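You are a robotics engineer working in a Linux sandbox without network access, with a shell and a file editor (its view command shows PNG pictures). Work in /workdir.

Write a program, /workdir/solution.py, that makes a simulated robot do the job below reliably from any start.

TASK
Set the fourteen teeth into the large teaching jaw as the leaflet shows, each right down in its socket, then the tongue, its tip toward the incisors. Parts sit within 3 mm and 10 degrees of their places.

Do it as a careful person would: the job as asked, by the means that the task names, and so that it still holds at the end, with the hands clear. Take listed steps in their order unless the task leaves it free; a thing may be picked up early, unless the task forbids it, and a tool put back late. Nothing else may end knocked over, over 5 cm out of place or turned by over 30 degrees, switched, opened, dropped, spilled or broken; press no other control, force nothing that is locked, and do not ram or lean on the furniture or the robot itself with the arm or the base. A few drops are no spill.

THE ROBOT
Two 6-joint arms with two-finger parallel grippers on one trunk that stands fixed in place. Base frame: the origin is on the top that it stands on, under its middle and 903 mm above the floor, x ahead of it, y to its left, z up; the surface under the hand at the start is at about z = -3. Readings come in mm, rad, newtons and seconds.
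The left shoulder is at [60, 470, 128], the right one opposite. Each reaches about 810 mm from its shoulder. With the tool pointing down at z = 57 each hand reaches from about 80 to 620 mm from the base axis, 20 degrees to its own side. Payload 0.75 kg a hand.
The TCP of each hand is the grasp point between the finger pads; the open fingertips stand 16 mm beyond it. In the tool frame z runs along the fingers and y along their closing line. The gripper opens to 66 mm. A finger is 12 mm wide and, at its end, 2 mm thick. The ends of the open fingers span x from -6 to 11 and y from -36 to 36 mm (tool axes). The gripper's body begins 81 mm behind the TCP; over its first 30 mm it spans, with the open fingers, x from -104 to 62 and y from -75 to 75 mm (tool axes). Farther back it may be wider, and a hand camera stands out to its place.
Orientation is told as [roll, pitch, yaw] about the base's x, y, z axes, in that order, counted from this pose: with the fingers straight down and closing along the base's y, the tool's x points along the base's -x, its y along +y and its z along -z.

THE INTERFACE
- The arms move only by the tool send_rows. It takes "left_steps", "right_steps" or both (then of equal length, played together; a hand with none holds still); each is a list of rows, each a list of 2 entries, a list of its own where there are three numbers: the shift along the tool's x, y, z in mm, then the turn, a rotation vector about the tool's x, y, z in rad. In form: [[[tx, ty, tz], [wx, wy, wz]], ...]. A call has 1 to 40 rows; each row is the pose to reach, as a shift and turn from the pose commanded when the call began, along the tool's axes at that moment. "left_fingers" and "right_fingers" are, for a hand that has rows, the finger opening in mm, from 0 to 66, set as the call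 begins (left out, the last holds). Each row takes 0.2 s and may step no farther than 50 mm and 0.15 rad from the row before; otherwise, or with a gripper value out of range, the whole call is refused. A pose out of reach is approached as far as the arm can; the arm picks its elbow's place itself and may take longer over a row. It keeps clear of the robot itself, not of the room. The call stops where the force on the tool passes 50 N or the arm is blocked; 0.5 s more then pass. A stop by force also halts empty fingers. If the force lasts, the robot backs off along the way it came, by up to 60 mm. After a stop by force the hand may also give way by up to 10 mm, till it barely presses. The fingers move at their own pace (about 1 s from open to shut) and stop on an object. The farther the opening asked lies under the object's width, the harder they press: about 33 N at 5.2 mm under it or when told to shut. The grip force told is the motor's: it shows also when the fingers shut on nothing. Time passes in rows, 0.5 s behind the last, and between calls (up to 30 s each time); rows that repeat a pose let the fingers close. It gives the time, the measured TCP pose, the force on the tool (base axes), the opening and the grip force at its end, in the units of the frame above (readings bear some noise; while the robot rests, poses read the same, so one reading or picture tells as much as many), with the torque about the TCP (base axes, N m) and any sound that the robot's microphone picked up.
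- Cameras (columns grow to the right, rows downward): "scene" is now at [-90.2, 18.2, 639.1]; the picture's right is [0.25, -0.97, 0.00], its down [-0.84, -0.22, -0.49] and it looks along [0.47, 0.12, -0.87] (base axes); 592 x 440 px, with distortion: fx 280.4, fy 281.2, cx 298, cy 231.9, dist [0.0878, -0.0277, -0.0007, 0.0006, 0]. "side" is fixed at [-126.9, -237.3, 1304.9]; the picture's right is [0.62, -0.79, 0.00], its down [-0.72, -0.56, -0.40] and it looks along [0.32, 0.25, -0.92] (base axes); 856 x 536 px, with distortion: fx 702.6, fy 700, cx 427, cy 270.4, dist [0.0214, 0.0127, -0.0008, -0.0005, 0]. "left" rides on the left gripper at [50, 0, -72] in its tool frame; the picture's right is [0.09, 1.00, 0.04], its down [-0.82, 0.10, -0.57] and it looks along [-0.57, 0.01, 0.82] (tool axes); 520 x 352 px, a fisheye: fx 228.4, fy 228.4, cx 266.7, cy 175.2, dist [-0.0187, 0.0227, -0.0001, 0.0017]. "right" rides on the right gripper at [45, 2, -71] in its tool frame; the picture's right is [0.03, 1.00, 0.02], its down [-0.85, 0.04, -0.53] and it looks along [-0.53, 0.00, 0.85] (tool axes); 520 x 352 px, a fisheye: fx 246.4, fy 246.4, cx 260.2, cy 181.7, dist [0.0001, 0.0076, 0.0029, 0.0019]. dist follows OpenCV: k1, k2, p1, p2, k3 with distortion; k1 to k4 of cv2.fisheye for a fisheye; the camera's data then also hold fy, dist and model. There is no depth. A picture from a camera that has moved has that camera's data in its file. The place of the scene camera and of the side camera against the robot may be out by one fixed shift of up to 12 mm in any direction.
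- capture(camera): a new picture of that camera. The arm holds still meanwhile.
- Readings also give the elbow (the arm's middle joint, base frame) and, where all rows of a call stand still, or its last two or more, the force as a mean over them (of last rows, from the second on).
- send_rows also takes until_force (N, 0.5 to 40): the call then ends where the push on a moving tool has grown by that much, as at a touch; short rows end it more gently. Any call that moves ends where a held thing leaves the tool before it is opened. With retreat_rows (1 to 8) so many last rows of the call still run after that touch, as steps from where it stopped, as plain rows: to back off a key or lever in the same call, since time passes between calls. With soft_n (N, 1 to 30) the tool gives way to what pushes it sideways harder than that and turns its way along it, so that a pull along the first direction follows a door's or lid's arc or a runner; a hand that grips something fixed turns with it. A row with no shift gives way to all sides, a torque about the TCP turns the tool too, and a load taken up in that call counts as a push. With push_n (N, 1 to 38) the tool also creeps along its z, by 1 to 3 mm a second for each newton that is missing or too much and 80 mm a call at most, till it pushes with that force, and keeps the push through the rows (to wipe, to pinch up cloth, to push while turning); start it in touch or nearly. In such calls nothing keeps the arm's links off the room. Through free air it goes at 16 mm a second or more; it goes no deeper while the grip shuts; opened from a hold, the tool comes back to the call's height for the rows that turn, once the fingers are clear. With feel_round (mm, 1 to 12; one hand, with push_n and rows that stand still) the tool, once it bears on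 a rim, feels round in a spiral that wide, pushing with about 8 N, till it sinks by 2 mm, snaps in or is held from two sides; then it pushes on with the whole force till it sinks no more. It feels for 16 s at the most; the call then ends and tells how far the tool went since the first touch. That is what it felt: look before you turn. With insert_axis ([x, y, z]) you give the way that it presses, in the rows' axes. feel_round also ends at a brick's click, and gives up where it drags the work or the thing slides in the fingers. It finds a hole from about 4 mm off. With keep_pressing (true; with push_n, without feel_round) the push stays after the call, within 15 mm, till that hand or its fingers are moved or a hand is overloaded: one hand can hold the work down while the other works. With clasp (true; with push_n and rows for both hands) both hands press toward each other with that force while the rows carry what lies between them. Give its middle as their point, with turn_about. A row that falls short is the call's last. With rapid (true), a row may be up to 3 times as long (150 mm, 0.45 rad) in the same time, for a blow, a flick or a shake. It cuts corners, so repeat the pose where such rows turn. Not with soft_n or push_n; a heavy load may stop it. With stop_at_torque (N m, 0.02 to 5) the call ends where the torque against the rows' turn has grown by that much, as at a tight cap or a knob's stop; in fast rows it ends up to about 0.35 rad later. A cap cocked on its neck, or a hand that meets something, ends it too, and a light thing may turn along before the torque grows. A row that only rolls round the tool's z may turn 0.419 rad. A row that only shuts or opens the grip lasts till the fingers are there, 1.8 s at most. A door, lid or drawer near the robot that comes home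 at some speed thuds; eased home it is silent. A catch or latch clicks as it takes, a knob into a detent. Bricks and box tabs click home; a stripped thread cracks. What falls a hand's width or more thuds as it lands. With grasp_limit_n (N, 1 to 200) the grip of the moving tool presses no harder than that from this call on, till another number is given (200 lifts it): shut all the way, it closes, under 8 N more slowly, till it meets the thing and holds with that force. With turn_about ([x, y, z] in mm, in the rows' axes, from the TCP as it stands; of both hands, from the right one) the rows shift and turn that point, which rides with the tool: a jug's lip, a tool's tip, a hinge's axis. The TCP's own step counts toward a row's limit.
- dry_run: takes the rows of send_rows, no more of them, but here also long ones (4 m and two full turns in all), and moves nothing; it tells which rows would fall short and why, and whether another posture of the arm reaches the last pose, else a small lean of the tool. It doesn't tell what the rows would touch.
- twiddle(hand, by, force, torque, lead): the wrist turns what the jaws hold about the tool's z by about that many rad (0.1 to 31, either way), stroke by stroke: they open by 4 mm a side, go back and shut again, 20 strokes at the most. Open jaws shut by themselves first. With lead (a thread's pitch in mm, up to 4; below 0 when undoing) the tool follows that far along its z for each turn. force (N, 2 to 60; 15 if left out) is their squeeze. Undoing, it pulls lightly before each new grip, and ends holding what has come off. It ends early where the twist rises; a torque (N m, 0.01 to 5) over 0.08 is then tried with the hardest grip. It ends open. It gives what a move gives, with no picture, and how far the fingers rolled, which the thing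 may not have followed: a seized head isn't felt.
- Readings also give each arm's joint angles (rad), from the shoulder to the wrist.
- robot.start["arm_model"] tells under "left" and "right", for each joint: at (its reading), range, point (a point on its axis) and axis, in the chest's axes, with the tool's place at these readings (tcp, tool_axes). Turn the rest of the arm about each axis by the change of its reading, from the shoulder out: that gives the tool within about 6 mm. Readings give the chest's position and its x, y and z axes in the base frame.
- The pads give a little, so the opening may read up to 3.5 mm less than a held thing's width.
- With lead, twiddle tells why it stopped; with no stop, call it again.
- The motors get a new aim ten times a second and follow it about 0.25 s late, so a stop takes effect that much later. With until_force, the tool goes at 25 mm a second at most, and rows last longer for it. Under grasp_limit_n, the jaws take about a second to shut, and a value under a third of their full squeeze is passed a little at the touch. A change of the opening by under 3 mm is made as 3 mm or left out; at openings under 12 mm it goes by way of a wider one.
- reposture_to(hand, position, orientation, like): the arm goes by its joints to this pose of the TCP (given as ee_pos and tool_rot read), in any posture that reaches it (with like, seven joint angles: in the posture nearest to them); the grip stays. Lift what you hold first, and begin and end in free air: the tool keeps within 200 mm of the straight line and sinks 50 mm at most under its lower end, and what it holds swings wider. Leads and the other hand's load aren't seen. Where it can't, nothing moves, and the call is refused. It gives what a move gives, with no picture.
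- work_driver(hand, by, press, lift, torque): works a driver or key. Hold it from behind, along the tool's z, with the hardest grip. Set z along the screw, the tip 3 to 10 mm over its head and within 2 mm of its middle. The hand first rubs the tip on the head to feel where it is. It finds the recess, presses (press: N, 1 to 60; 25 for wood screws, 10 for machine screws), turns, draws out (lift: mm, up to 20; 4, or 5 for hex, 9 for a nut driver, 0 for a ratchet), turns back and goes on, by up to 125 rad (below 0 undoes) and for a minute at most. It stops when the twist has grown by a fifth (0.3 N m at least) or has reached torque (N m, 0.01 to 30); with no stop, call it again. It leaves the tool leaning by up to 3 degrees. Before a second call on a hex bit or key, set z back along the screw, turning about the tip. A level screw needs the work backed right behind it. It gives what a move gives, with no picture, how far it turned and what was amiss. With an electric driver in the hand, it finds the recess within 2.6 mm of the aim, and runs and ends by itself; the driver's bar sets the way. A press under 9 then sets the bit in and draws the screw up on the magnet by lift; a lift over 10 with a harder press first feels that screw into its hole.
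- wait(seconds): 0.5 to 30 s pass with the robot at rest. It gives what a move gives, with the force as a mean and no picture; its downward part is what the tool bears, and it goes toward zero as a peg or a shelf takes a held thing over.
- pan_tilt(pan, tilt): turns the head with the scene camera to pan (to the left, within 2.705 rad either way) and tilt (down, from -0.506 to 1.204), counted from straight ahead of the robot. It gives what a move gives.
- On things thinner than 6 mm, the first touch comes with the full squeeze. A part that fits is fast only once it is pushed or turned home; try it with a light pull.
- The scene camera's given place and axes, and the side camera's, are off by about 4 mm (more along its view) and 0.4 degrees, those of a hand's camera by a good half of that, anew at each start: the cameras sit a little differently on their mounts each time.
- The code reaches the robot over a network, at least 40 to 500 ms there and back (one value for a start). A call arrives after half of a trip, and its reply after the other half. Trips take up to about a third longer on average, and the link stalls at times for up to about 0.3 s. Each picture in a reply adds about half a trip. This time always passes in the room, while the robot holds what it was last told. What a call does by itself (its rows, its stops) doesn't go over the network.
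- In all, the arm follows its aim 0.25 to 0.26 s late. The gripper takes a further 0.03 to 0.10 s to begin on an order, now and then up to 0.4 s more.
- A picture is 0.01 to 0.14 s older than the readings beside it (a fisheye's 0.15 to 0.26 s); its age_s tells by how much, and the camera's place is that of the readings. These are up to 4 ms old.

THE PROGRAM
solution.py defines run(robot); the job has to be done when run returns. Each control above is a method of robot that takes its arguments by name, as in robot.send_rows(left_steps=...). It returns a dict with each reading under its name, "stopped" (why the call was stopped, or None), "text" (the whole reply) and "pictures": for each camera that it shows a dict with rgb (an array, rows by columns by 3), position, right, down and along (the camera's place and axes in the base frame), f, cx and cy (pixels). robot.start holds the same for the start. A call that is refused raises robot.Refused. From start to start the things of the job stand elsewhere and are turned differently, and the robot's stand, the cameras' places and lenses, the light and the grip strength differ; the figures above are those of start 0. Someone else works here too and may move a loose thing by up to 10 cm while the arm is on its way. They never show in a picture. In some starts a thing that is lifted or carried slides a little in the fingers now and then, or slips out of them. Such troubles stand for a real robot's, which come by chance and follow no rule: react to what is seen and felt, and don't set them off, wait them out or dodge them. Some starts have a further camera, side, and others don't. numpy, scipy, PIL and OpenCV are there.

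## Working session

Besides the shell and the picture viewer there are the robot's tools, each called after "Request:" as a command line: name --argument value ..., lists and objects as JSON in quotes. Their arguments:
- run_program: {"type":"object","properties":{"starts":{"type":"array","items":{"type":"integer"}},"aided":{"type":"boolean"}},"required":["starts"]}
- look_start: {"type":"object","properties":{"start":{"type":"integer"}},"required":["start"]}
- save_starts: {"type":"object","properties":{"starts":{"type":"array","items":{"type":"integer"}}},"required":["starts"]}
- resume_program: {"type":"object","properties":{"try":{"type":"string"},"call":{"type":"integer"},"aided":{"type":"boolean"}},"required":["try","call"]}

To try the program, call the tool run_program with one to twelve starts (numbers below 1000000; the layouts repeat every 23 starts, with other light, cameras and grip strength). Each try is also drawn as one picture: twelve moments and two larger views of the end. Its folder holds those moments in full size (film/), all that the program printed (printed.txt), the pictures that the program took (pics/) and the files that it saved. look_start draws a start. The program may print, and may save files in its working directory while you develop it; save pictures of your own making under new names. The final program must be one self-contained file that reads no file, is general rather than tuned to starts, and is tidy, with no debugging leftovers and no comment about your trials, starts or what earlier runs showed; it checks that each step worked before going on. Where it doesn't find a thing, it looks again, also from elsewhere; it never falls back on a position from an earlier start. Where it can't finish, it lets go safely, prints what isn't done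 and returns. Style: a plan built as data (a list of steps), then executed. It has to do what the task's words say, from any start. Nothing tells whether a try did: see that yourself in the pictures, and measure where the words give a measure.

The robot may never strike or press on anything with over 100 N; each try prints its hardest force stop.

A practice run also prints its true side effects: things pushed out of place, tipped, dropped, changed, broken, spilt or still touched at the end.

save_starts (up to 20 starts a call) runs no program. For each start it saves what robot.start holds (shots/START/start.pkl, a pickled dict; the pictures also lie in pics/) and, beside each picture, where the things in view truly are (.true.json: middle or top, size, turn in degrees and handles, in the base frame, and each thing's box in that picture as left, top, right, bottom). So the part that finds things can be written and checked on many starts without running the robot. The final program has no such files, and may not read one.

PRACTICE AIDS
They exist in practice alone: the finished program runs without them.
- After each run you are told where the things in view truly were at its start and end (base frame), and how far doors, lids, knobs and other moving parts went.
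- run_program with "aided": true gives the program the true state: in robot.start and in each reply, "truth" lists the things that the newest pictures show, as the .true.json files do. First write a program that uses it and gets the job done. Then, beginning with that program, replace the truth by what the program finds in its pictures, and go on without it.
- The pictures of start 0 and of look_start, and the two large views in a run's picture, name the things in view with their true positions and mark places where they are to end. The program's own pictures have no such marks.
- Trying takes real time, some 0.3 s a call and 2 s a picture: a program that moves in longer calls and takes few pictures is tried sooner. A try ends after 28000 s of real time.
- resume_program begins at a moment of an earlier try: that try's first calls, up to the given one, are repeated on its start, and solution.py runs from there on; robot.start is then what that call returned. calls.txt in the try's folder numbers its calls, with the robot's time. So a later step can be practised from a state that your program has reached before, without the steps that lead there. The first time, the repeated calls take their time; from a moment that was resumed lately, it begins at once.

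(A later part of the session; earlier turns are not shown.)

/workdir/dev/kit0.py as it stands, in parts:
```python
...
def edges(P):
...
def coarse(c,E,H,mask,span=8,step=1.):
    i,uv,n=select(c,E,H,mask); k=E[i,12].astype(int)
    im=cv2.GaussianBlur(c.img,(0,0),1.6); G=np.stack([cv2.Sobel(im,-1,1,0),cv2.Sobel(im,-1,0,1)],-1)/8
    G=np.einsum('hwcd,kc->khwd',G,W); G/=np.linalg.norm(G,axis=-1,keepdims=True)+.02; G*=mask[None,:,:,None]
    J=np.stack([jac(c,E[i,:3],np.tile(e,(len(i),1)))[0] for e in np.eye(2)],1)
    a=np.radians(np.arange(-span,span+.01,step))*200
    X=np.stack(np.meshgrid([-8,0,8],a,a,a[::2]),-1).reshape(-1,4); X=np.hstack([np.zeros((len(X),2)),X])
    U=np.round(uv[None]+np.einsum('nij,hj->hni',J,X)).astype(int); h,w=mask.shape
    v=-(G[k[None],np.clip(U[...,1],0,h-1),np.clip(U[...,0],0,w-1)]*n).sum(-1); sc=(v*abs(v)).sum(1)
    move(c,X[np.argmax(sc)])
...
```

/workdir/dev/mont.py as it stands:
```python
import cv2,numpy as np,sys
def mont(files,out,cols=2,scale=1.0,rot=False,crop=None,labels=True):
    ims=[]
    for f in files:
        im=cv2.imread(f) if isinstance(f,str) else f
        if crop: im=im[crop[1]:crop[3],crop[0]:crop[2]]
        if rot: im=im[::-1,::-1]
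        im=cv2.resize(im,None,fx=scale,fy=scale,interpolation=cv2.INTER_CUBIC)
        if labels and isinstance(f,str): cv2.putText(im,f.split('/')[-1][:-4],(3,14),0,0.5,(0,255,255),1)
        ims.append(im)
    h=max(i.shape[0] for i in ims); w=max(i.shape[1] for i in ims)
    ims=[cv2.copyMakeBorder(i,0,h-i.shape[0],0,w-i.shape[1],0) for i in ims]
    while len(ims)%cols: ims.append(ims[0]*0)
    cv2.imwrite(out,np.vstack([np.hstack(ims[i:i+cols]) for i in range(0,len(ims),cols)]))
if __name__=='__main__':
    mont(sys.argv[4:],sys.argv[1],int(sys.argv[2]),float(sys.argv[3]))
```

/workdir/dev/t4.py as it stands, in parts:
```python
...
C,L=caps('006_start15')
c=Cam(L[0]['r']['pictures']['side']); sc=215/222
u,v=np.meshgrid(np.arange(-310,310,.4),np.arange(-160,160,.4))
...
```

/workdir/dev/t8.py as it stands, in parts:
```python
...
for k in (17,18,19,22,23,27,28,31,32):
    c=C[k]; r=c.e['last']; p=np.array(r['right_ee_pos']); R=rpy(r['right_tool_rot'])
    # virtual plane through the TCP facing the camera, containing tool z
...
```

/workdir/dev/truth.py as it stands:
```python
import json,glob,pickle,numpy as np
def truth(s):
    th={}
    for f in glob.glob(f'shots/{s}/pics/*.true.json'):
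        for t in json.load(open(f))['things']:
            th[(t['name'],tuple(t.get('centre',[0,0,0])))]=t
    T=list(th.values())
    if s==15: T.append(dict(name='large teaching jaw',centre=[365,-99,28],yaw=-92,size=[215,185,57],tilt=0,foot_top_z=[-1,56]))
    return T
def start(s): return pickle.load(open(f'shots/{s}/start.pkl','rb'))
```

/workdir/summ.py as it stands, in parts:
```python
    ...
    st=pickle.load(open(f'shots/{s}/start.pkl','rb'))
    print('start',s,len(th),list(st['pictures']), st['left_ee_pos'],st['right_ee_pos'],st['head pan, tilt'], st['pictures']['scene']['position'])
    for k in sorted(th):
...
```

```bash
mkdir -p /workdir/src; cd /workdir; cat > src/a_geometry.py <<'E'
"""Sets fourteen teeth and the tongue into the large teaching jaw.

All places are kept in the frame of the kit: origin under the middle of the jaw on top of
the mat, x along the mat, y toward the molars, z up, in millimetres of the nominal model.
The kit's place and size and the errors of both arms are measured from the pictures.
"""
from dataclasses import dataclass, field
from itertools import product

import cv2
import numpy as np
from scipy import ndimage
from scipy.interpolate import CubicSpline
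from scipy.spatial import cKDTree
from scipy.spatial.transform import Rotation

# ---------------------------------------------------------------------------- geometry

X_AXIS, Y_AXIS, UP = np.eye(3)


def unit(v):
    return v / (np.linalg.norm(v, axis=-1, keepdims=True) + 1e-12)


def rot(vector):
    return cv2.Rodrigues(np.asarray(vector, float))[0]


def rotvec(matrix):
    return Rotation.from_matrix(matrix).as_rotvec()


def frame(rotation=np.eye(3), origin=(0, 0, 0)):
    pose = np.eye(4)
    pose[:3, :3], pose[:3, 3] = rotation, origin
    return pose


def inverse(pose):
    return frame(pose[:3, :3].T, -pose[:3, 3] @ pose[:3, :3])


def carry(pose, points):
    return np.asarray(points, float) @ pose[:3, :3].T + pose[:3, 3]


def shifted(pose, shift):
    return frame(pose[:3, :3], pose[:3, 3] + shift)


def blend(a, b, share):
    turn = rot(rotvec(a[:3, :3].T @ b[:3, :3]) * share)
    return frame(a[:3, :3] @ turn, a[:3, 3] + (b[:3, 3] - a[:3, 3]) * share)


LEVER = 200.0  # a twist is a shift in mm and a turn in rad times this


def twisted(pose, twist):
    return pose @ frame(rot(twist[3:] / LEVER), twist[:3])


def twist_between(a, b):
    step = inverse(a) @ b
    return np.r_[step[:3, 3], rotvec(step[:3, :3]) * LEVER]


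def degrees_between(a, b):
    return np.degrees(np.arccos(np.clip(unit(a) @ unit(b), -1, 1)))


def superellipse(half_x, half_y, power, count):
    angle = np.arange(count) * 2 * np.pi / count
    c, s = np.cos(angle), np.sin(angle)
    radius = (abs(c) ** power + abs(s) ** power) ** (-1 / power)
    return np.stack([half_x * radius * c, half_y * radius * s], 1)


def rectangle(x, y, half_x, half_y):
    return np.array([x, y]) + np.array([[-1, -1], [1, -1], [1, 1], [-1, 1]]) * [half_x, half_y]


# -------------------------------------------------------------------------- kinematics

SIDE = {"left": -1, "right": 1}
UPPER_ARM, FOREARM, HAND_LENGTH = np.array([59.55, 0, 300]), 300.0, 199.7
TOOL_DOWN = np.diag([-1.0, 1, -1])
JOINT_RANGE = np.array([[-0.7, -1.6, 0.5, -2.6, 0.25, -2.98], [1.7, 1.17, 2.9, 2.6, 2.15, 2.98]])


def shoulder(hand):
    return np.array([60, -470.0 * SIDE[hand], 128])


def links(hand, q):
    """Elbow, wrist and tool pose in the base frame."""
    side = SIDE[hand]
    axes = rot(UP * side * q[0]) @ rot(Y_AXIS * q[1])
    elbow = shoulder(hand) + axes @ UPPER_ARM
    axes = axes @ rot(Y_AXIS * q[2])
    wrist = elbow + axes[:, 2] * FOREARM
    axes = axes @ rot(UP * side * q[3]) @ rot(Y_AXIS * q[4]) @ rot(UP * side * q[5])
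    return elbow, wrist, frame(axes, wrist + axes[:, 2] * HAND_LENGTH)


def forward(hand, q):
    return links(hand, q)[2]


def joints_for(hand, pose):
    """Joint angles for a tool pose in the base frame; a stretched arm if it is too far."""
    side, upper = SIDE[hand], np.linalg.norm(UPPER_ARM)
    crank = np.arctan2(UPPER_ARM[0], UPPER_ARM[2])
    w = pose[:3, 3] - pose[:3, 2] * HAND_LENGTH - shoulder(hand)
    waist = np.arctan2(w[1], w[0])
    bend = np.arccos(np.clip((w @ w - upper ** 2 - FOREARM ** 2) / (2 * upper * FOREARM), -1, 1))
    lean = (np.arctan2(np.hypot(w[0], w[1]), w[2]) - crank
            - np.arctan2(FOREARM * np.sin(bend), upper + FOREARM * np.cos(bend)))
    m = (rot(UP * waist) @ rot(Y_AXIS * (lean + bend + crank))).T @ pose[:3, :3]
    return np.array([side * waist, lean, bend + crank, side * np.arctan2(m[1, 2], m[0, 2]),
                     np.arccos(np.clip(m[2, 2], -1, 1)), side * np.arctan2(m[2, 1], -m[2, 0])])


def joint_margin(q):
    return min((q - JOINT_RANGE[0]).min(), (JOINT_RANGE[1] - q).min())


def gravity_load(q):
    """The weight's pull on each joint, about 1 where it is greatest."""
    pitch = q[1] + q[2]
    across = np.sin(pitch) * np.cos(q[3]) * np.cos(q[4]) + np.cos(pitch) * np.sin(q[4])
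    reach = np.sin(pitch) * np.cos(q[4]) + np.cos(pitch) * np.cos(q[3]) * np.sin(q[4])
    outer = np.sin(pitch) + 0.2 * reach
    return np.array([0, 0.45 * np.sin(q[1] + 0.2) + 0.55 * outer, outer,
                     -np.sin(pitch) * np.sin(q[3]) * np.sin(q[4]), across, 0])


def read_pose(reply, hand):
    rotation = Rotation.from_euler("xyz", reply[hand + "_tool_rot"]).as_matrix() @ TOOL_DOWN
    return frame(rotation, reply[hand + "_ee_pos"])


E
cat > src/b_camera.py <<'E'
# ---------------------------------------------------------------------------- pictures

class View:
    """A picture with its lens and the camera's pose."""

    def __init__(self, picture):
        self.rgb = picture["rgb"]
        self.smooth = cv2.GaussianBlur(self.rgb, (0, 0), 0.55)
        axes = np.array([picture["right"], picture["down"], picture["along"]]).T
        self.pose = frame(Rotation.from_matrix(axes).as_matrix(), picture["position"])
        self.focal = np.array([picture["f"], picture.get("fy", picture["f"])])
        self.centre = np.array([picture["cx"], picture["cy"]])
        self.dist = np.array(picture.get("dist", np.zeros(5)), float)
        self.fisheye = picture.get("model") == "fisheye"
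        self.free = np.ones(self.rgb.shape[:2], bool)

    @property
    def eye(self):
        return self.pose[:3, 3]

    def local(self, points):
        return (points - self.eye) @ self.pose[:3, :3]

    def lens(self, p):
        k = self.dist
        if self.fisheye:
            r = np.hypot(p[..., 0], p[..., 1]) + 1e-9
            t = np.arctan2(r, p[..., 2])
            s = np.minimum(t * t, 1.7)
            gain = t * (1 + s * (k[0] + s * (k[1] + s * (k[2] + s * k[3])))) / r
            return p[..., :2] * gain[..., None] * self.focal + self.centre
        depth = np.maximum(p[..., 2], 1e-3)
        x, y = p[..., 0] / depth, p[..., 1] / depth
        s = np.minimum(x * x + y * y, 2.0)
        gain = 1 + s * (k[0] + s * (k[1] + s * k[4]))
        return np.stack([x * gain + 2 * k[2] * x * y + k[3] * (s + 2 * x * x),
                         y * gain + 2 * k[3] * x * y + k[2] * (s + 2 * y * y)],
                        -1) * self.focal + self.centre

    def project(self, points):
        return self.lens(self.local(points))

    def pick(self, image, pixels, outside=0):
        """The values of an image at the nearest pixels."""
        col, row = np.moveaxis(np.rint(pixels).astype(int), -1, 0)
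        inside = (col >= 0) & (row >= 0) & (col < image.shape[1]) & (row < image.shape[0])
        values = image[row * inside, col * inside]
        values[~inside] = outside
        return values

    def slopes(self, points, normals):
        """How far each point's image moves along its normal per mm that the point moves."""
        p = self.local(points)
        steps = self.lens(p + np.eye(3)[:, None] * 0.01) - self.lens(p)
        return (steps * normals).sum(-1).T * 100 @ self.pose[:3, :3].T

    def twist_slopes(self, points, normals):
        """The same per unit of the camera's own twist."""
        slope = self.slopes(points, normals) @ self.pose[:3, :3]
        return -np.hstack([slope, np.cross(self.local(points), slope) / LEVER])

    def profiles(self, pixels, normals, reach):
        """Offsets along the normals, and at each the colour and its drop from in to out."""
        offsets = np.arange(-reach - 1.5, reach + 1.6, 0.5)
        along = normals[:, ::-1] * [-1, 1]
        colour = 0.0
        for side in (-0.8, 0, 0.8):
            at = (pixels + along * side)[:, None] + normals[:, None] * offsets[:, None]
            colour += cv2.remap(self.smooth, at.astype(np.float32), None, cv2.INTER_LINEAR,
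                                borderMode=cv2.BORDER_REPLICATE) / 3
        drop = colour[:, :-2] - colour[:, 2:]
        return offsets[2:-2], colour[:, 2:-2], (drop[:, :-2] + 2 * drop[:, 1:-1] + drop[:, 2:]) / 4


def strongest_edges(offsets, strength, reach):
    """For each profile the offset and the height of its best peak, near ones preferred."""
    before, here, after = strength[:, :-2], strength[:, 1:-1], strength[:, 2:]
    peaks = np.where((here >= before) & (here >= after), here, 0)
    best = np.argmax(peaks * np.exp(-0.5 * (offsets[1:-1] / reach) ** 2), 1)
    at = np.arange(len(best)), best
    shift = (before[at] - after[at]) / (2 * (before[at] - 2 * here[at] + after[at]) - 1e-9)
    return offsets[1:-1][best] + 0.5 * np.clip(shift, -1, 1), peaks[at]


def robust_step(slopes, misses, trust, reach, stiffness, pull):
    """The least-squares step that heeds no outliers, held by a spring toward pull."""
    step = np.zeros(len(pull))
    for width in (0.6, 0.5, 0.3, 0.25, 0.25):
        weight = trust / (1 + ((misses - slopes @ step) / max(reach * width, 0.4)) ** 2)
        information = slopes.T @ (slopes * weight[:, None])
        step = np.linalg.solve(information + stiffness,
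                               slopes.T @ (weight * misses) + stiffness @ pull)
    return step, information, misses - slopes @ step


def fill_hull(image, pixels, value):
    hull = cv2.convexHull(np.clip(pixels * 4, -2e4, 2e4).round().astype(np.int32))
    cv2.fillConvexPoly(image, hull, value, shift=2)


E
cat > src/c_kit.py <<'E'
# ------------------------------------------------------------- the mat, holders and jaw

TABLE_Z, BASE_Z, RIM_Z, HOLDER_Z, POST_Z = -8.0, 14.7, 58.5, 18.0, 35.5
MAT = rectangle(0, -6.5, 295.6, 127.6)
JAW_BASE = np.array([[41.5, -95], [83.5, -60.7], [110.3, -1.2], [110.4, 95], [-110.4, 95],
                     [-110.3, -1.2], [-83.5, -60.7], [-41.5, -95]])
POST = (0, 38.4, 13.9, 24.75)
GUM_OUTER = [(0, -77.4), (20, -74.8), (40, -66.7), (58, -53.8), (73.8, -34), (85.2, -12),
             (96.8, 16), (102.1, 46), (106.6, 74)]
GUM_INNER = [(0, -47.3), (11, -46.2), (22, -41.4), (32, -32.3), (47.1, -10), (52.5, 6),
             (56.8, 28), (60.8, 52), (63.3, 76)]
# kind, x, y, turn and half sizes of the mouth, in the leaflet's order
HALF_ARCH = [("molar", 81.65, 50.37, 1.45, 11.9, 10.6), ("molar", 75.64, 17.6, 1.33, 11.9, 10.7),
             ("premolar", 66.89, -8.83, 1.16, 7.7, 8.3), ("premolar", 56.55, -28.44, 0.99, 7.7, 8.4),
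             ("canine", 42.42, -45.41, 0.73, 7.6, 7.7),
             ("incisor", 26.1, -56.58, 0.44, 6.1, 6.5), ("incisor", 8.97, -61.72, 0.15, 6.1, 6.5)]
SOCKETS = [(kind, side * x, y, side * turn, a, b)
           for kind, x, y, turn, a, b in HALF_ARCH for side in (1, -1)]
HOLDER_HALF = {"incisor": (11.35, 12), "canine": (12.65, 13.2), "premolar": (12.85, 13.85),
               "molar": (16.8, 16.3), "tongue": (25.45, 14.1)}
HOLDERS = [(kind, x, y) for x, rows, kinds in (
    (-170.2, (-101.1, -38.9, 23.3, 85.4), ("incisor", "molar", "premolar", "molar")),
    (-250.5, (-101.1, -38.9, 23.3, 85.4), ("premolar", "canine", "incisor", "molar")),
    (170.2, (-101.1, -45.6, 9.9), ("canine", "incisor", "molar")),
    (250.5, (-101.1, -45.6, 9.9), ("premolar", "incisor", "premolar")),
    (212.4, (86.3,), ("tongue",))) for y, kind in zip(rows, kinds)]
# how the colour falls when an edge is crossed outward
DARK, CYAN, LIGHT, RED, HOLLOW = np.array([[-0.33, -0.33, -0.33], [0, 0.5, 0.5], [0.6, 0.4, 0],
                                           [1, -1, 0], [-1, 0, 0]])
GRID_ORIGIN = np.array([-450, -300])


def arch(half, count):
    """Points and tangents of a curve that is mirrored about the jaw's middle."""
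    knots = np.vstack([np.array(half[:0:-1]) * [-1, 1], half])
    curve = CubicSpline(np.arange(len(knots)), knots)
    at = np.linspace(0.15, len(knots) - 1.15, count)
    return curve(at), unit(curve(at, 1))


def block_edges(corners, bottom, top, spacing, contrast):
    """Rows of point, tangent, the normals of both faces and contrast along a prism's edges."""
    sides = np.roll(corners, -1, 0) - corners
    for corner, side, last in zip(corners, sides, np.roll(sides, 1, 0)):
        tangent = np.r_[unit(side), 0]
        normal = np.cross(tangent, UP)
        count = max(3, round(np.linalg.norm(side) / spacing))
        for share in 0.07 + 0.86 * (np.arange(count) + 0.5) / count:
            yield np.r_[corner + side * share, top, tangent, normal, UP, contrast]
            yield np.r_[corner + side * share, bottom, tangent, normal, -UP, contrast]
        if top - bottom > 15:
            behind = np.cross(np.r_[unit(last), 0], UP)
            yield np.r_[corner, (bottom + top) / 2, UP, normal, behind, contrast]


def kit_edges():
    yield from block_edges(MAT, TABLE_Z - 1, 0, 11, DARK)
    for kind, x, y in HOLDERS:
        yield from block_edges(rectangle(x, y, *HOLDER_HALF[kind]), 0, HOLDER_Z, 8, CYAN)
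    yield from block_edges(JAW_BASE, 0, BASE_Z, 9, LIGHT)
    yield from block_edges(rectangle(*POST), BASE_Z, POST_Z, 8, RED)
    for half, sign in ((GUM_OUTER, 1), (GUM_INNER, -1)):
        for point, (tx, ty) in zip(*arch(half, 48)):
            yield np.r_[point, BASE_Z, tx, ty, 0, sign * ty, -sign * tx, 0.12, -UP, RED]
    for _, x, y, turn, a, b in SOCKETS:
        rim = np.c_[superellipse(a, b, 2.74, 24), np.zeros(24)] @ rot(UP * turn).T + [x, y, RIM_Z]
        for point, tangent in zip(rim[1::2], unit(np.roll(rim[::2], -1, 0) - rim[::2])):
            lean = 0.1 * np.cross(tangent, UP)
            yield np.r_[point, tangent, UP + lean, lean - UP, HOLLOW]


def kit_heights():
    """The height of the kit's top over a grid of millimetres."""
    heights = np.full((600, 900), TABLE_Z, np.float32)
    outer, inner = arch(GUM_OUTER, 40)[0], arch(GUM_INNER, 40)[0]
    layers = [(MAT, 0), (JAW_BASE, BASE_Z), (rectangle(*POST), POST_Z)]
    layers += [(rectangle(x, y, *HOLDER_HALF[kind]), HOLDER_Z) for kind, x, y in HOLDERS]
    layers += [(np.vstack([outer + (inner - outer) * inset, (inner + (outer - inner) * inset)[::-1]]), z)
               for inset, z in ((0, 30), (0.05, 45), (0.11, 53), (0.17, RIM_Z))]
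    for outline, z in layers:
        corners = np.round((outline - GRID_ORIGIN) * 16).astype(np.int32)
        cv2.fillPoly(heights, [corners], z, shift=4)
    return heights


EDGES = np.array(list(kit_edges()))
HEIGHTS = kit_heights()
CORES = cv2.erode(HEIGHTS, np.ones((3, 3)))


def on_grid(grid, points):
    cell = np.rint(points[..., :2] - GRID_ORIGIN).astype(int)
    return grid[cell[..., 1].clip(0, grid.shape[0] - 1), cell[..., 0].clip(0, grid.shape[1] - 1)]


def clear_sight(points, eye, step=3.0):
    """Which points the kit doesn't hide from the eye."""
    path = points[:, None] + unit(eye - points)[:, None] * np.arange(step, 110, step)[:, None]
    return (on_grid(CORES, path) < path[..., 2] + 0.5).all(1)


def seen_edges(view, free):
    """The kit's edges in plain sight: points, pixels, outward normals and contrasts."""
    points, tangents, face_a, face_b, contrasts = np.split(EDGES, 5, 1)
    sight = unit(view.eye - points)
    a, b = (sight * face_a).sum(1), (sight * face_b).sum(1)
    pixels = view.project(points)
    seen = (a * b < 0) & (np.maximum(a, b) > 0.08) & view.pick(free, pixels)
    seen[seen] = clear_sight(points[seen], view.eye)
    points, pixels = points[seen], pixels[seen]
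    normals = unit(view.project(points + tangents[seen] / 2) - pixels)[:, ::-1] * [1, -1]
    outward = view.project(points + (face_a + face_b)[seen] / 2) - pixels
    return points, pixels, normals * np.sign((outward * normals).sum(1))[:, None], contrasts[seen]


def edge_scorer(view, free, blur):
    """The seen edge points, and a function that rates sets of pixels as their images."""
    points, _, normals, contrasts = seen_edges(view, free)
    image = cv2.GaussianBlur(np.log(view.rgb + np.float32(40)), (0, 0), blur)
    gradient = np.stack([cv2.Sobel(image, -1, 1, 0), cv2.Sobel(image, -1, 0, 1)], -1) / 8
    kinds, kind_of = np.unique(contrasts, axis=0, return_inverse=True)
    gradient = np.einsum("hwcd,kc->khwd", gradient, kinds)
    gradient *= view.free[..., None] / (np.linalg.norm(gradient, axis=-1, keepdims=True) + 0.02)
    some = slice(None, None, len(points) // 250 + 1)

    def score(pixels):
        col, row = np.moveaxis(np.rint(pixels).astype(int), -1, 0)
        found = gradient[kind_of.ravel()[some], row.clip(0, image.shape[0] - 1),
                         col.clip(0, image.shape[1] - 1)]
        match = -(found * normals[some]).sum(-1)
        return (match * abs(match)).mean(-1)

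    return points[some], score


def locate_kit(view):
    """The kit's pose in the base frame and how well it matches, from a picture of the scene."""
    camera = view.pose
    view.pose = inverse(frame(rot(-UP * np.pi / 2), (350, 0, 0))) @ camera
    points, score = edge_scorer(view, view.free, 1.8)
    view.pose = camera
    places = np.array(list(product(range(220, 480, 7), range(-220, 220, 7), [0])))
    best = (-1, None)
    for yaw in np.radians(np.arange(-120, -59, 2)):
        scores = score(view.project(points @ rot(UP * yaw).T + places[:, None]))
        if scores.max() > best[0]:
            best = (scores.max(), frame(rot(UP * yaw), places[scores.argmax()]))
    return best[1], best[0]


def search_turns(view, free, span):
    """Turns the camera, by up to span degrees, to where the kit's edges match best."""
    points, score = edge_scorer(view, free, 1.6)
    slopes = np.stack([view.twist_slopes(points, axis) for axis in np.eye(2)], 1)
    turns = np.radians(np.arange(-span, span + 0.01, min(1, span / 4))) * LEVER
    twists = np.array(list(product([0], [0], (-span, 0, span), turns, turns, turns[::2])))
    scores = score(view.project(points) + np.einsum("nij,hj->hni", slopes, twists))
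    view.pose = twisted(view.pose, twists[scores.argmax()])


def align(view, free, reaches):
    """Moves the camera till the kit's edges match; gives the information and the share matched."""
    start = view.pose
    for reach in reaches:
        points, pixels, normals, contrasts = seen_edges(view, free)
        if len(points) < 25:
            return np.zeros((6, 6)), 0.0
        offsets, colour, drop = view.profiles(pixels, normals, reach)
        misses, strength = strongest_edges(offsets, (drop * contrasts[:, None]).sum(-1), reach)
        trust = np.clip((strength / (colour.mean((1, 2)) + 40) - 0.015) / 0.04, 0, 1)
        step, information, misses = robust_step(
            view.twist_slopes(points, normals), misses, trust, reach,
            np.eye(6) * 0.02 / reach, twist_between(view.pose, start))
        view.pose = twisted(view.pose, step)
    return information, np.mean(trust * (abs(misses) < 0.7))


class Calibration:
    """The kit's pose and scale, and each arm's joint offsets, flex and camera mount."""

    KIT_SPREAD = [20, 20, 10, 0.05, 0.04]
    ARM_SPREAD = [0.02] * 3 + [0.03, 0.03, 0.08] + [0.005] * 6 + [2] * 3 + [0.005 * LEVER] * 3
    SCATTER = np.diag([0.5] * 6) ** 2  # of a camera pose about this model

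    def __init__(self, kit, mounts):
        self.mounts = mounts
        self.spread = np.r_[self.KIT_SPREAD, self.ARM_SPREAD, self.ARM_SPREAD]
        self.prior = np.zeros(len(self.spread))
        self.prior[:5] = *kit[:3, 3], np.arctan2(kit[1, 0], kit[0, 0]), 1
        self.values = self.prior.copy()
        self.covariance = np.diag(self.spread ** 2)
        self.sightings = []

    @property
    def scale(self):
        return self.values[4]

    def of_arm(self, hand):
        return np.split(np.split(self.values[5:], 2)[hand == "right"], 3)

    def to_kit(self, pose):
        pose = inverse(frame(rot(UP * self.values[3]), self.values[:3])) @ pose
        return frame(pose[:3, :3], pose[:3, 3] / self.scale)

    def tool(self, hand, q):
        offsets, flex, _ = self.of_arm(hand)
        return self.to_kit(forward(hand, q + offsets + flex * gravity_load(q)))

    def joints(self, hand, tool):
        offsets, flex, _ = self.of_arm(hand)
        kit = frame(rot(UP * self.values[3]), self.values[:3])
        q = joints_for(hand, kit @ frame(tool[:3, :3], tool[:3, 3] * self.scale)) - offsets
        return q - flex * gravity_load(q)

    def mount(self, hand):
        mount = twisted(self.mounts[hand], self.of_arm(hand)[2])
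        return frame(mount[:3, :3], mount[:3, 3] / self.scale)

    def camera(self, hand, q):
        return self.tool(hand, q) @ self.mount(hand)

    def slopes(self, hand, q):
        here, kept, columns = self.camera(hand, q), self.values, []
        for step in np.diag(self.spread * 0.01):
            self.values = kept + step
            columns.append(twist_between(here, self.camera(hand, q)) / step.sum())
        self.values = kept
        return np.array(columns).T

    def doubt(self, hand, q):
        """How far, in degrees of its view, a camera may be from where it is reckoned."""
        slopes = self.slopes(hand, q)
        return np.degrees(np.sqrt(np.trace(slopes @ self.covariance @ slopes.T)) / LEVER)

    def learn(self, hand, q, camera, information):
        weight = np.linalg.solve(information @ self.SCATTER + np.eye(6), information)
        self.sightings.append((hand, q, camera, weight, self.slopes(hand, q)))
        for _ in range(3 if len(self.sightings) < 20 else 1):
            normal = np.diag(self.spread ** -2.0)
            gradient = normal @ (self.prior - self.values)
            for hand, q, camera, weight, slopes in self.sightings:
                miss = twist_between(self.camera(hand, q), camera)
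                weight = weight / np.sqrt(1 + miss @ weight @ miss / 20)
                normal += slopes.T @ weight @ slopes
                gradient += slopes.T @ weight @ miss
            self.covariance = np.linalg.inv(normal)
            self.values = self.values + self.covariance @ gradient

    def fuse(self, hand, q, camera, information):
        """The best guess of a camera's pose, from the arm and from the picture together."""
        reckoned = self.camera(hand, q)
        gain = np.linalg.solve(information + np.linalg.inv(self.SCATTER), information)
        return twisted(reckoned, gain @ twist_between(reckoned, camera))


E
cat > dev/mk.py <<'E'
import glob,sys
def source(extra=()): return ''.join(open(f).read() for f in sorted(glob.glob('/workdir/src/*.py')))+''.join(open(f).read() for f in extra)
def load(extra=()):
    import types; m=types.ModuleType('sol'); sys.modules['sol']=m; open('/tmp/sol.py','w').write(source(extra)); exec(compile(source(extra),'/tmp/sol.py','exec'),m.__dict__); return m
if __name__=='__main__': open('/workdir/solution.py','w').write(source(sys.argv[1:]))
E
cat > dev/t13.py <<'E'
import sys,time; sys.path.insert(0,'dev')
import mk; mk.load(); from sol import *
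from truth import *; from mont import mont
np.set_printoptions(precision=1,suppress=True,linewidth=200)
out={}; ims=[]
for s in range(23):
    st=start(s); v=View(st['pictures']['scene']); t=time.time(); kit,sc=locate_kit(v)
    j=[t for t in truth(s) if 'jaw' in t['name']][0]
    v.pose=inverse(kit)@v.pose; search_turns(v,v.free,1); info,share=align(v,v.free,(4,3,2,2))
    print(s,kit[:3,3]-j['centre'],round(np.degrees(np.arctan2(kit[1,0],kit[0,0]))-j['yaw']),round(sc,2),round(share,2),round(time.time()-t,1),st['left_ee_pos'],st['right_ee_pos'],st['head pan, tilt'])
    out[s]=v.pose
    a,b=np.meshgrid(np.arange(-480,480,2.),np.arange(330,-230,-2.)); uv=v.project(np.stack([a,b,a*0-8],-1)).astype(np.float32)
    im=cv2.remap(v.rgb,uv,None,cv2.INTER_CUBIC)[...,::-1].copy()
    for y in (150,200): cv2.line(im,(0,(330-y)//2),(480,(330-y)//2),(0,255,255),1)
    cv2.putText(im,str(s),(3,20),0,.7,(0,0,255),2); ims.append(im)
pickle.dump(out,open('v/scenepose.pkl','wb'))
mont(ims,'v/a.png',4,.9)
E
python3 dev/t13.py
```

```text
0 [ 10.   1. -35.] 1 0.4 0.84 2.4 [267.4, 233.5, 327.0] [285.8, -24.9, 226.4] [0.257, 1.061]
1 [  8.  -6. -28.] 0 0.38 0.81 2.3 [327.5, 131.2, 220.5] [315.1, -156.8, 221.6] [-0.187, 1.1]
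2 [  4.   4. -32.] 0 0.43 0.86 2.6 [332.1, 255.5, 277.9] [285.8, -26.9, 224.2] [0.194, 0.874]
3 [  7.  -7. -33.] 0 0.27 0.82 2.0 [336.6, 104.3, 224.8] [318.2, -151.7, 226.0] [-0.017, 0.983]
4 [ 14.   0. -36.] 0 0.25 0.81 2.0 [312.6, 165.4, 228.6] [335.3, -106.5, 227.4] [-0.169, 1.063]
5 [ -5.  -2. -32.] 0 0.43 0.76 2.0 [333.8, 114.7, 224.8] [330.7, -121.1, 224.7] [0.049, 1.11]
6 [ -7.   1. -32.] -1 0.39 0.8 2.1 [298.3, 190.8, 289.7] [328.8, -125.6, 225.0] [-0.23, 1.077]
7 [ -8.   2. -30.] 0 0.4 0.79 1.9 [333.3, 114.8, 247.9] [315.3, -157.3, 223.3] [-0.056, 0.923]
8 [  5.  -6. -36.] 0 0.43 0.82 2.1 [283.8, 53.8, 272.8] [352.2, -224.0, 228.6] [-0.11, 0.92]
9 [ -1.  -1. -26.] 1 0.43 0.85 2.1 [369.0, 194.4, 219.8] [324.7, -136.4, 220.3] [0.129, 0.951]
10 [ -8.   5. -32.] 0 0.48 0.79 1.9 [321.8, 146.3, 224.8] [325.8, -132.7, 224.1] [-0.024, 1.098]
11 [ -3.   8. -30.] 1 0.47 0.84 2.1 [364.3, 204.4, 223.6] [321.7, -144.2, 223.9] [-0.251, 0.998]
12 [ 10.   3. -32.] 0 0.4 0.79 2.0 [355.1, 220.8, 225.8] [324.3, -136.4, 224.8] [0.084, 1.079]
13 [  4. -11. -35.] -1 0.33 0.76 2.1 [348.6, 51.9, 226.8] [306.0, -286.0, 298.1] [-0.195, 1.121]
14 [ 10.   5. -37.] 0 0.44 0.83 2.0 [321.1, 147.1, 230.0] [323.1, -141.3, 259.9] [0.017, 1.114]
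15 [  2.   5. -28.] 2 0.4 0.82 2.2 [395.9, 469.4, 248.3] [370.9, -295.6, 255.0] [-0.36, 1.073]
16 [ 20.   2. -34.] 1 0.3 0.77 2.1 [336.0, 106.5, 225.7] [310.3, -167.2, 227.6] [-0.047, 1.045]
17 [  9.   9. -30.] 1 0.31 0.81 2.0 [334.3, 111.5, 222.1] [270.4, -99.2, 281.1] [-0.342, 1.025]
18 [ -5.   4. -34.] -1 0.4 0.78 2.1 [322.9, 144.9, 259.8] [341.8, -80.8, 226.1] [0.148, 0.99]
19 [ -2.  -8. -35.] 0 0.46 0.81 1.9 [353.7, 222.0, 228.5] [285.8, -27.8, 226.6] [0.0, 0.988]
20 [  5.   0. -37.] 1 0.44 0.82 1.9 [312.8, 164.4, 230.9] [329.1, -123.6, 230.0] [-0.056, 0.997]
21 [ 12.   2. -37.] 0 0.46 0.79 2.1 [297.5, 191.2, 270.5] [333.4, -114.1, 229.2] [0.047, 0.866]
22 [  9.   4. -28.] -1 0.4 0.77 2.1 [346.5, 64.8, 219.9] [296.9, -192.6, 287.5] [-0.096, 0.955]
```

View /workdir/v/a.png

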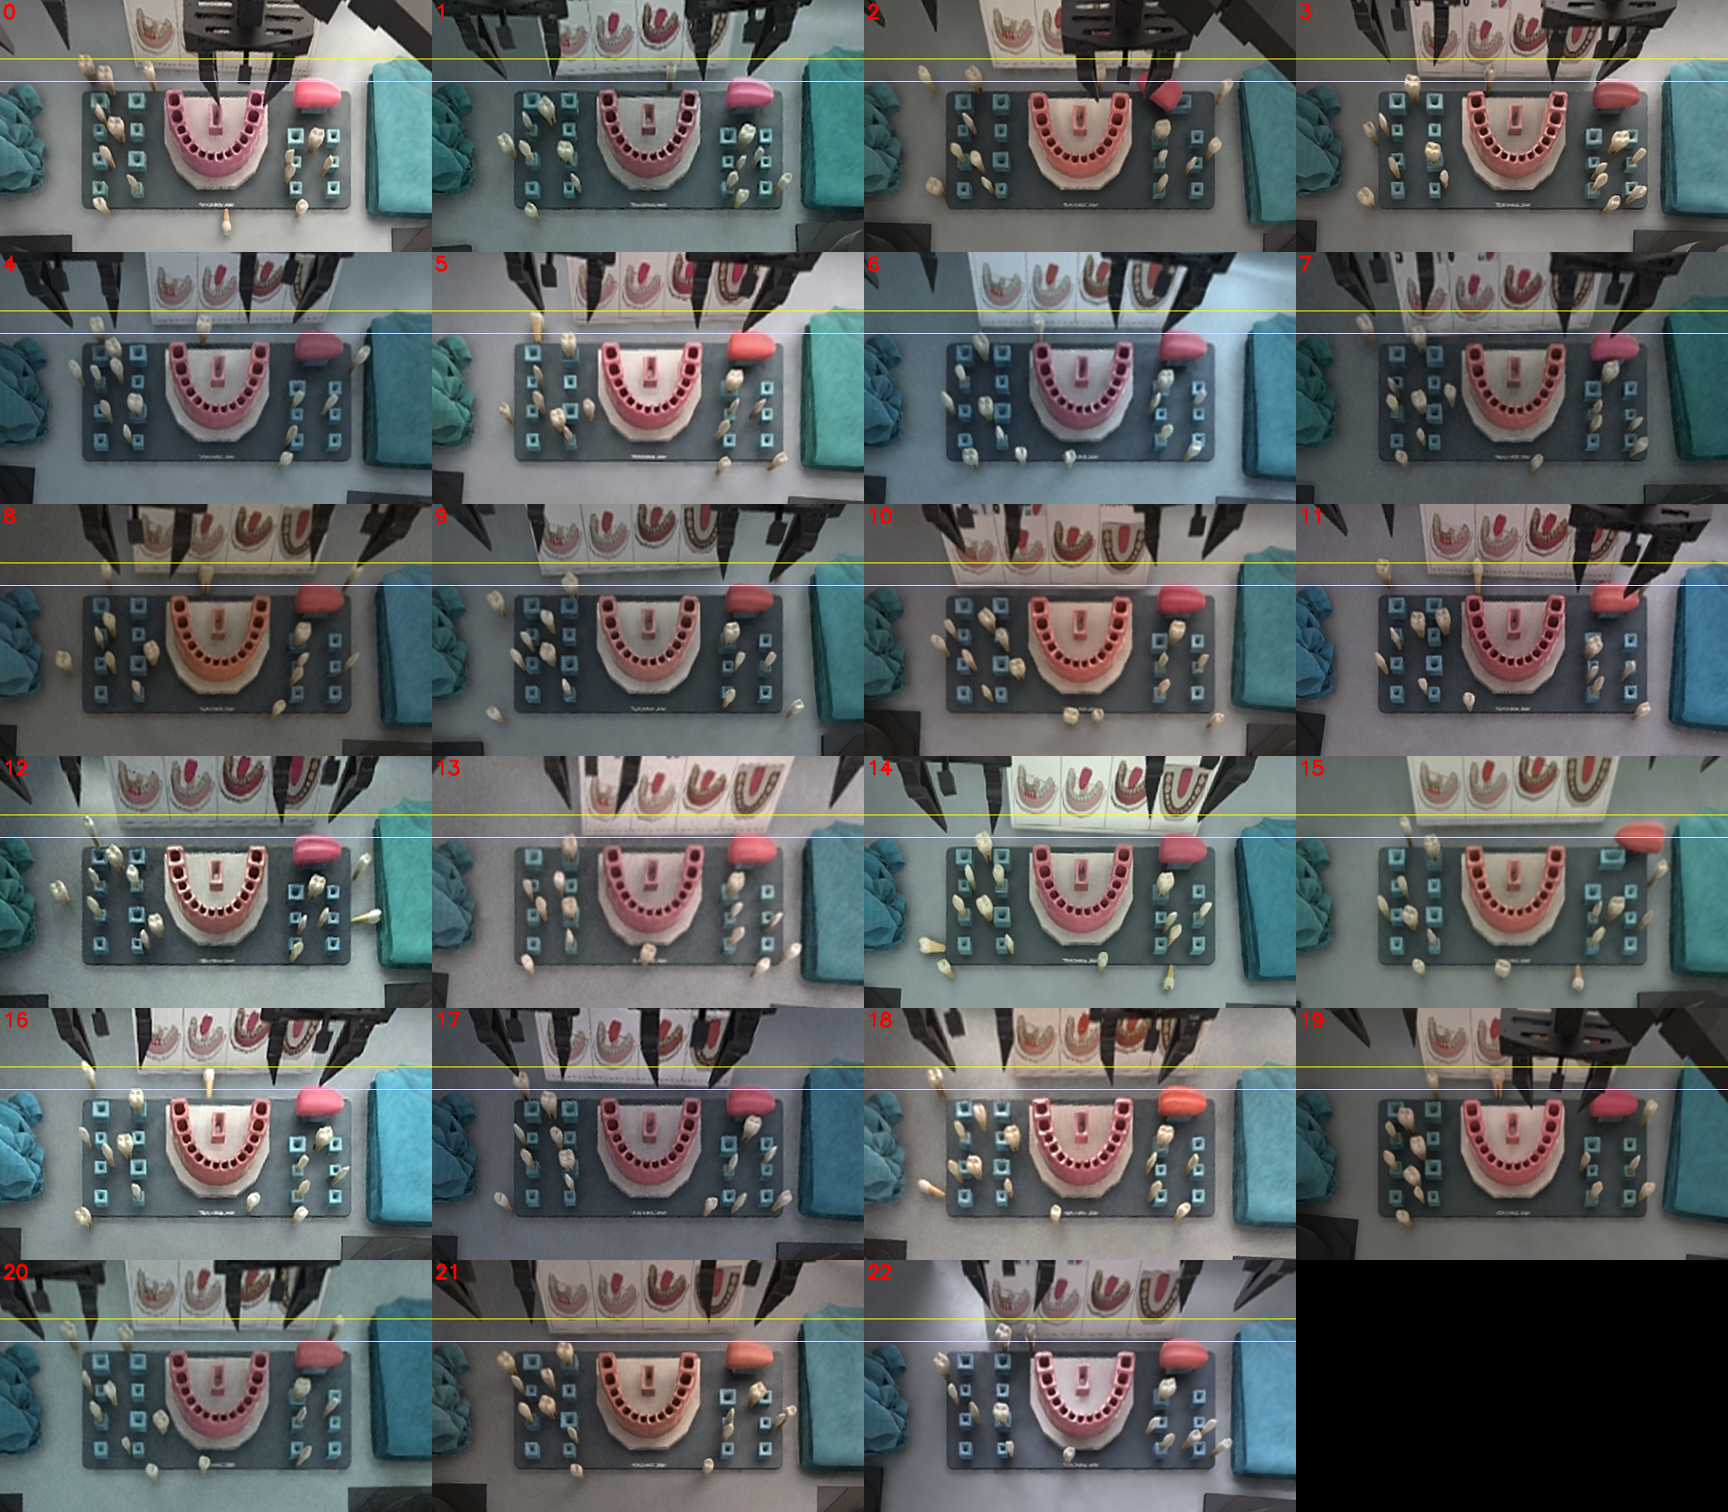

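```bash
cd /workdir; python3 - <<'E'
import sys; sys.path.insert(0,'dev')
from mont import mont
import cv2
from truth import *
a=start(15)['pictures']; b=start(16)['pictures']
mont([cv2.resize(x[...,::-1],None,fx=f,fy=f,interpolation=cv2.INTER_CUBIC)[:660,:860] for x,f in ((a['scene']['rgb'],1.5),(a['side']['rgb'][:330,150:600],2),(b['scene']['rgb'],1.5),(b['side']['rgb'][:330,150:600],2))],'v/a.png',2)
E
```

```text
(no output)
```

View /workdir/v/a.png

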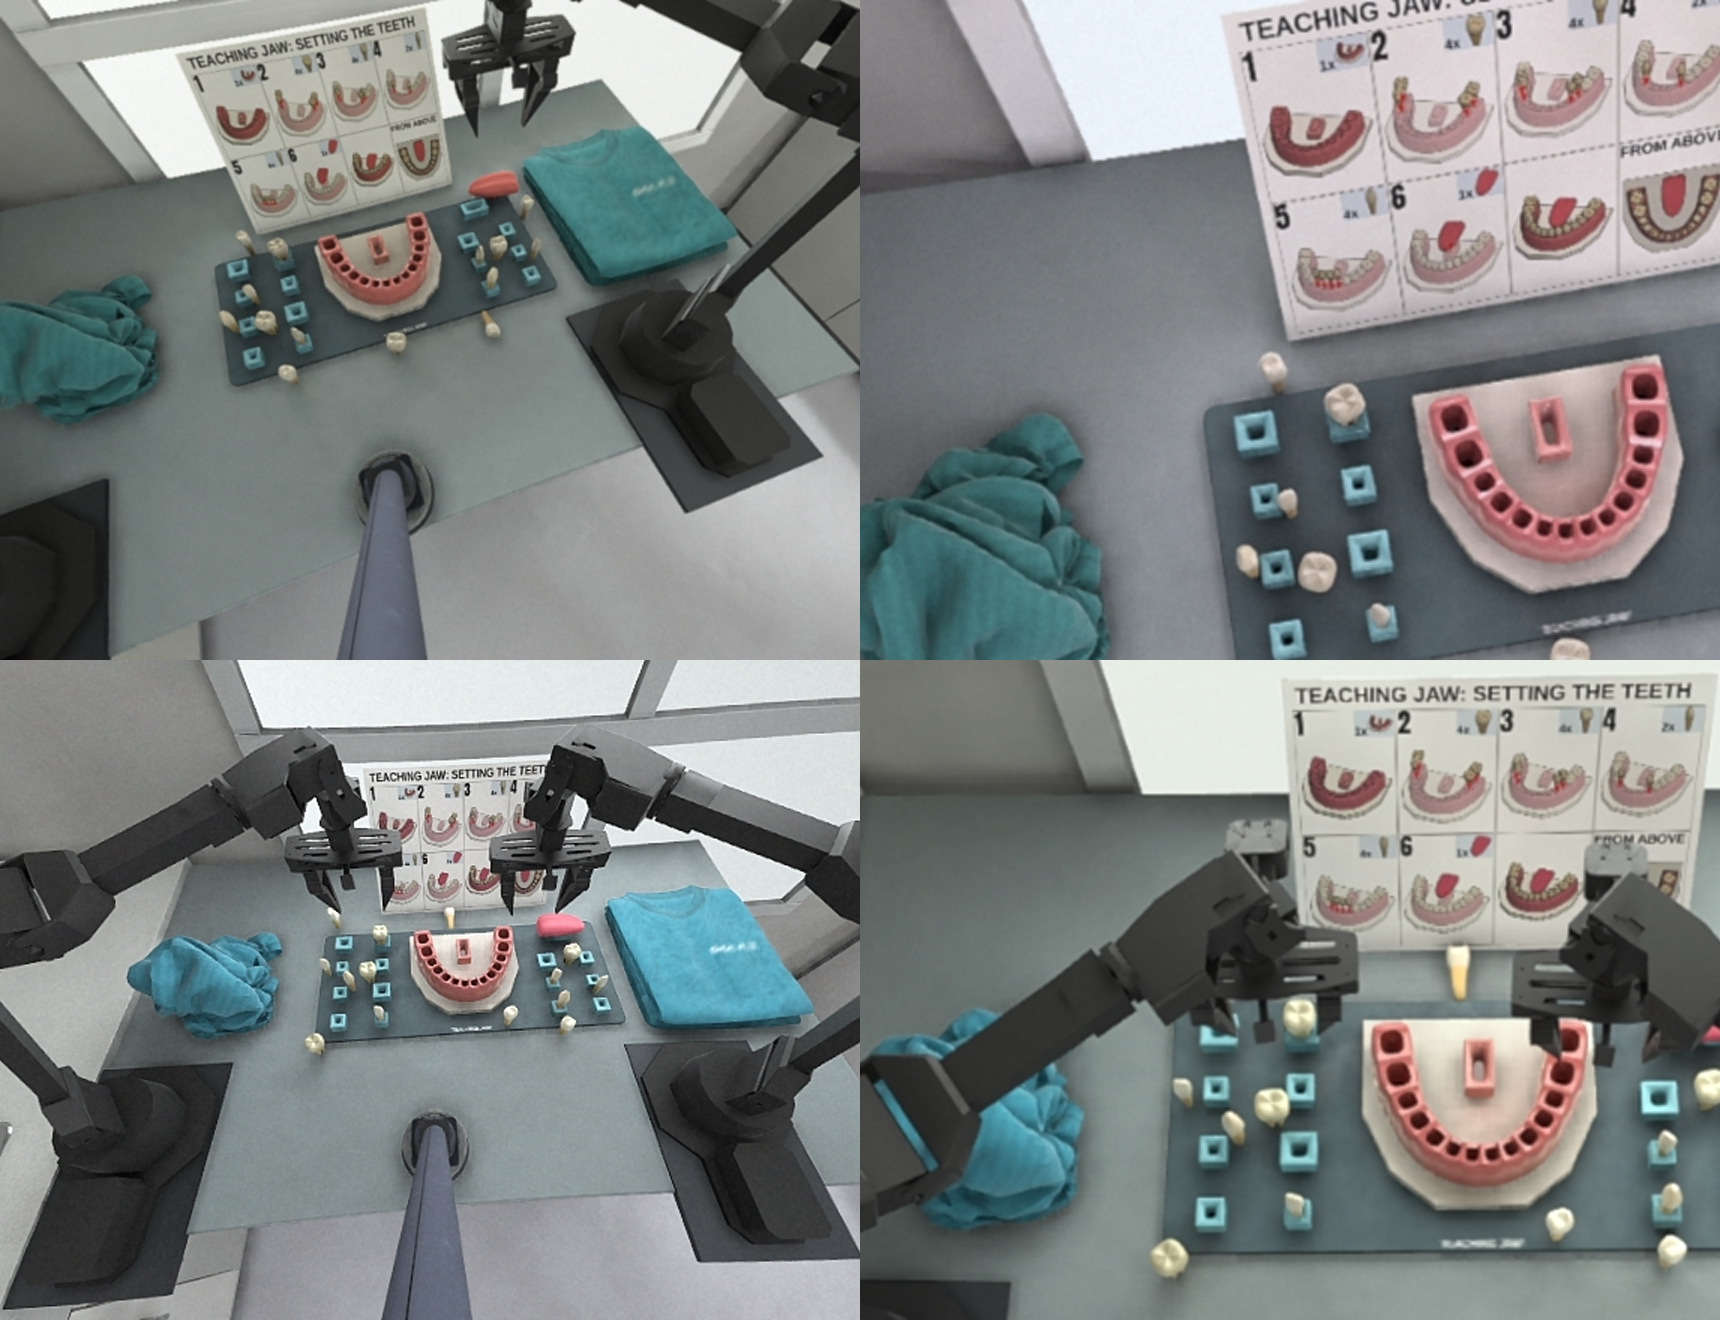

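```bash
cd /workdir; cat > dev/t14.py <<'E'
import sys,time; sys.path.insert(0,'dev')
import mk; mk.load(); from sol import *
from truth import *; from mont import mont
from scipy.optimize import least_squares
import cam as oc
np.set_printoptions(precision=2,suppress=True,linewidth=200)
v=View(start(15)['pictures']['scene']); v.pose=pickle.load(open('v/scenepose.pkl','rb'))[15]
uv=(np.array([[178,53],[427,6],[452,184],[256,235]])+.5)/1.5-.5
def corners(x): return (np.array([[-x[3],0,x[4]],[x[3],0,x[4]],[x[3],0,0],[-x[3],0,0]])@rot(-X_AXIS*x[5]).T)@rot(UP*x[2]).T+[x[0],x[1],-8]
r=least_squares(lambda x:(v.project(corners(x))-uv).ravel(),[0,180,0,180,250,.3]); print(r.x,r.fun,corners(r.x))
# calibration on run 006
L=pickle.load(open('runs/006_start15/log.pkl','rb')); st=L[0]['r']
sv=View(st['pictures']['scene']); kit,_=locate_kit(sv)
mounts={h:inverse(read_pose(st,h))@View(st['pictures'][h]).pose for h in SIDE}
cal=Calibration(kit,mounts); M=pickle.load(open('v/C15b.pkl','rb'))[1]
t=time.time()
for k,e in enumerate([e for e in L if e['kind']=='cap']):
    h=e['cam']; v=View(e['r']['pictures'][h]); v.free=M[h]; q=joints_for(h,read_pose(e['last'],h)); v.pose=cal.camera(h,q); p0=v.pose; d=cal.doubt(h,q)
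    if d>.8: search_turns(v,v.free,min(8,2*d))
    info,share=align(v,v.free,(8,5,3,2,2) if d>.8 else (4,2,2))
    if share>.45: cal.learn(h,q,v.pose,info/.5**2)
    if k<12 or 93<k<100 or k%15==0: print(k,h,round(d,2),round(share,2),twist_between(p0,v.pose),round(time.time()-t,1))
print(cal.values[:5],np.degrees(cal.values[3]))
for h in SIDE: a=cal.of_arm(h); print(h,a[0]*1000,a[1]*1000,a[2])
print(np.sqrt(np.diag(cal.covariance))/cal.spread)
print(np.array([twist_between(cal.camera(h,q),c) for h,q,c,w,s in cal.sightings]).std(0))
cal.sightings=[]; pickle.dump(cal,open('v/cal15.pkl','wb'))
E
python3 dev/t14.py
```

```text
[ -2.77 179.32   0.01 206.88 296.78   0.54] [-0.97 -0.41 -0.39  0.94  0.74  0.02  1.03 -0.59] [[-211.13  330.79  246.  ]
 [ 202.61  334.81  246.  ]
 [ 204.1   181.33   -8.  ]
 [-209.64  177.3    -8.  ]]
0 right 12.5 0.69 [ 0.09  7.03 -4.3  -0.56 -7.51 10.6 ] 0.3
1 right 2.43 0.93 [ 6.07  2.8  -2.56 -0.23 -2.78 -1.03] 0.4
2 right 0.75 0.87 [ 1.16  1.29 -0.39  1.48 -0.49  0.25] 0.5
3 right 0.27 0.88 [ 0.3  -0.16 -0.07 -0.51 -0.26  0.7 ] 0.5
4 right 0.31 0.86 [ 0.17 -0.7   0.56 -0.58 -0.69  0.09] 0.5
5 right 0.35 0.84 [-0.1  -0.55  0.05  0.76 -0.46 -0.41] 0.5
6 right 0.33 0.85 [-1.33 -0.39  0.42 -0.49  0.53 -0.14] 0.6
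7 right 0.3 0.78 [ 0.11 -0.6   0.2  -0.65 -1.12 -0.59] 0.6
8 right 0.29 0.81 [-0.4  -0.62  0.9  -0.08 -1.14 -0.46] 0.6
9 right 0.3 0.86 [-1.2  -0.47  0.97 -0.17  1.08  0.42] 0.7
10 right 0.27 0.81 [-0.07  0.    0.24  0.8  -0.03 -0.28] 0.7
11 right 0.15 0.84 [-0.41 -0.11  0.6  -0.17 -0.28  0.59] 0.7
15 right 0.2 0.78 [-0.31 -0.47  1.34 -0.23 -0.69 -0.16] 0.9
30 right 0.18 0.82 [-0.66  1.14 -0.75  0.52 -0.07 -0.03] 1.3
45 right 0.1 0.82 [-0.1  -0.29  0.46 -0.65  0.85  0.49] 1.8
60 right 0.11 0.93 [ 0.43  1.49 -0.02  0.63 -1.31 -0.09] 2.3
75 right 0.08 0.75 [-0.35  0.19 -0.31  0.15 -0.06 -0.32] 2.8
90 right 0.07 0.82 [ 0.6   0.36 -0.35  0.68 -0.43 -0.44] 3.4
94 left 7.49 0.8 [-10.27  11.51   9.29  -3.14   9.3   -1.89] 3.8
95 left 1.95 0.79 [-1.56  0.37 -3.1   0.57 -0.49  1.63] 3.9
96 left 0.64 0.87 [-0.74  1.71 -2.02  0.66  0.87  0.  ] 4.0
97 left 0.3 0.85 [-0.12 -1.33  0.57 -0.74  0.06 -0.56] 4.0
98 left 0.26 0.86 [ 0.12 -0.33  0.74 -0.07 -0.3  -0.21] 4.0
99 left 0.33 0.87 [0.48 0.35 0.24 1.03 0.01 0.  ] 4.1
105 left 0.22 0.75 [-0.12 -0.91  1.   -0.36 -0.23  0.1 ] 4.4
120 left 0.13 0.8 [-0.08  0.03  0.83  0.83  0.09  0.24] 5.0
135 left 0.11 0.82 [ 0.2  -0.14  0.17 -0.06 -0.45  0.55] 5.8
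[363.94 -97.83   1.92  -1.59   0.97] -91.22092078601727
left [ -0.21   7.91  -3.68 -14.89  23.75  61.41] [ 0.   -1.79  0.71 -6.61 -3.46  0.  ] [-1.3   1.18  0.15 -1.16  0.58  0.46]
right [  8.05   3.52 -11.97  -8.78  11.24  97.65] [ 0.    8.11  0.24 -6.95 -1.39  0.  ] [ 0.85  1.25 -2.57 -0.74  0.87  0.65]
[0.01 0.01 0.04 0.01 0.01 0.03 0.11 0.21 0.01 0.04 0.06 1.   0.46 0.89 0.38 0.41 1.   0.13 0.09 0.14 0.09 0.56 0.82 0.02 0.08 0.16 0.01 0.04 0.06 1.   0.3  0.72 0.33 0.32 1.   0.12 0.07 0.13 0.07
 0.52 0.85]
[0.58 0.82 0.78 0.63 0.57 0.43]
```

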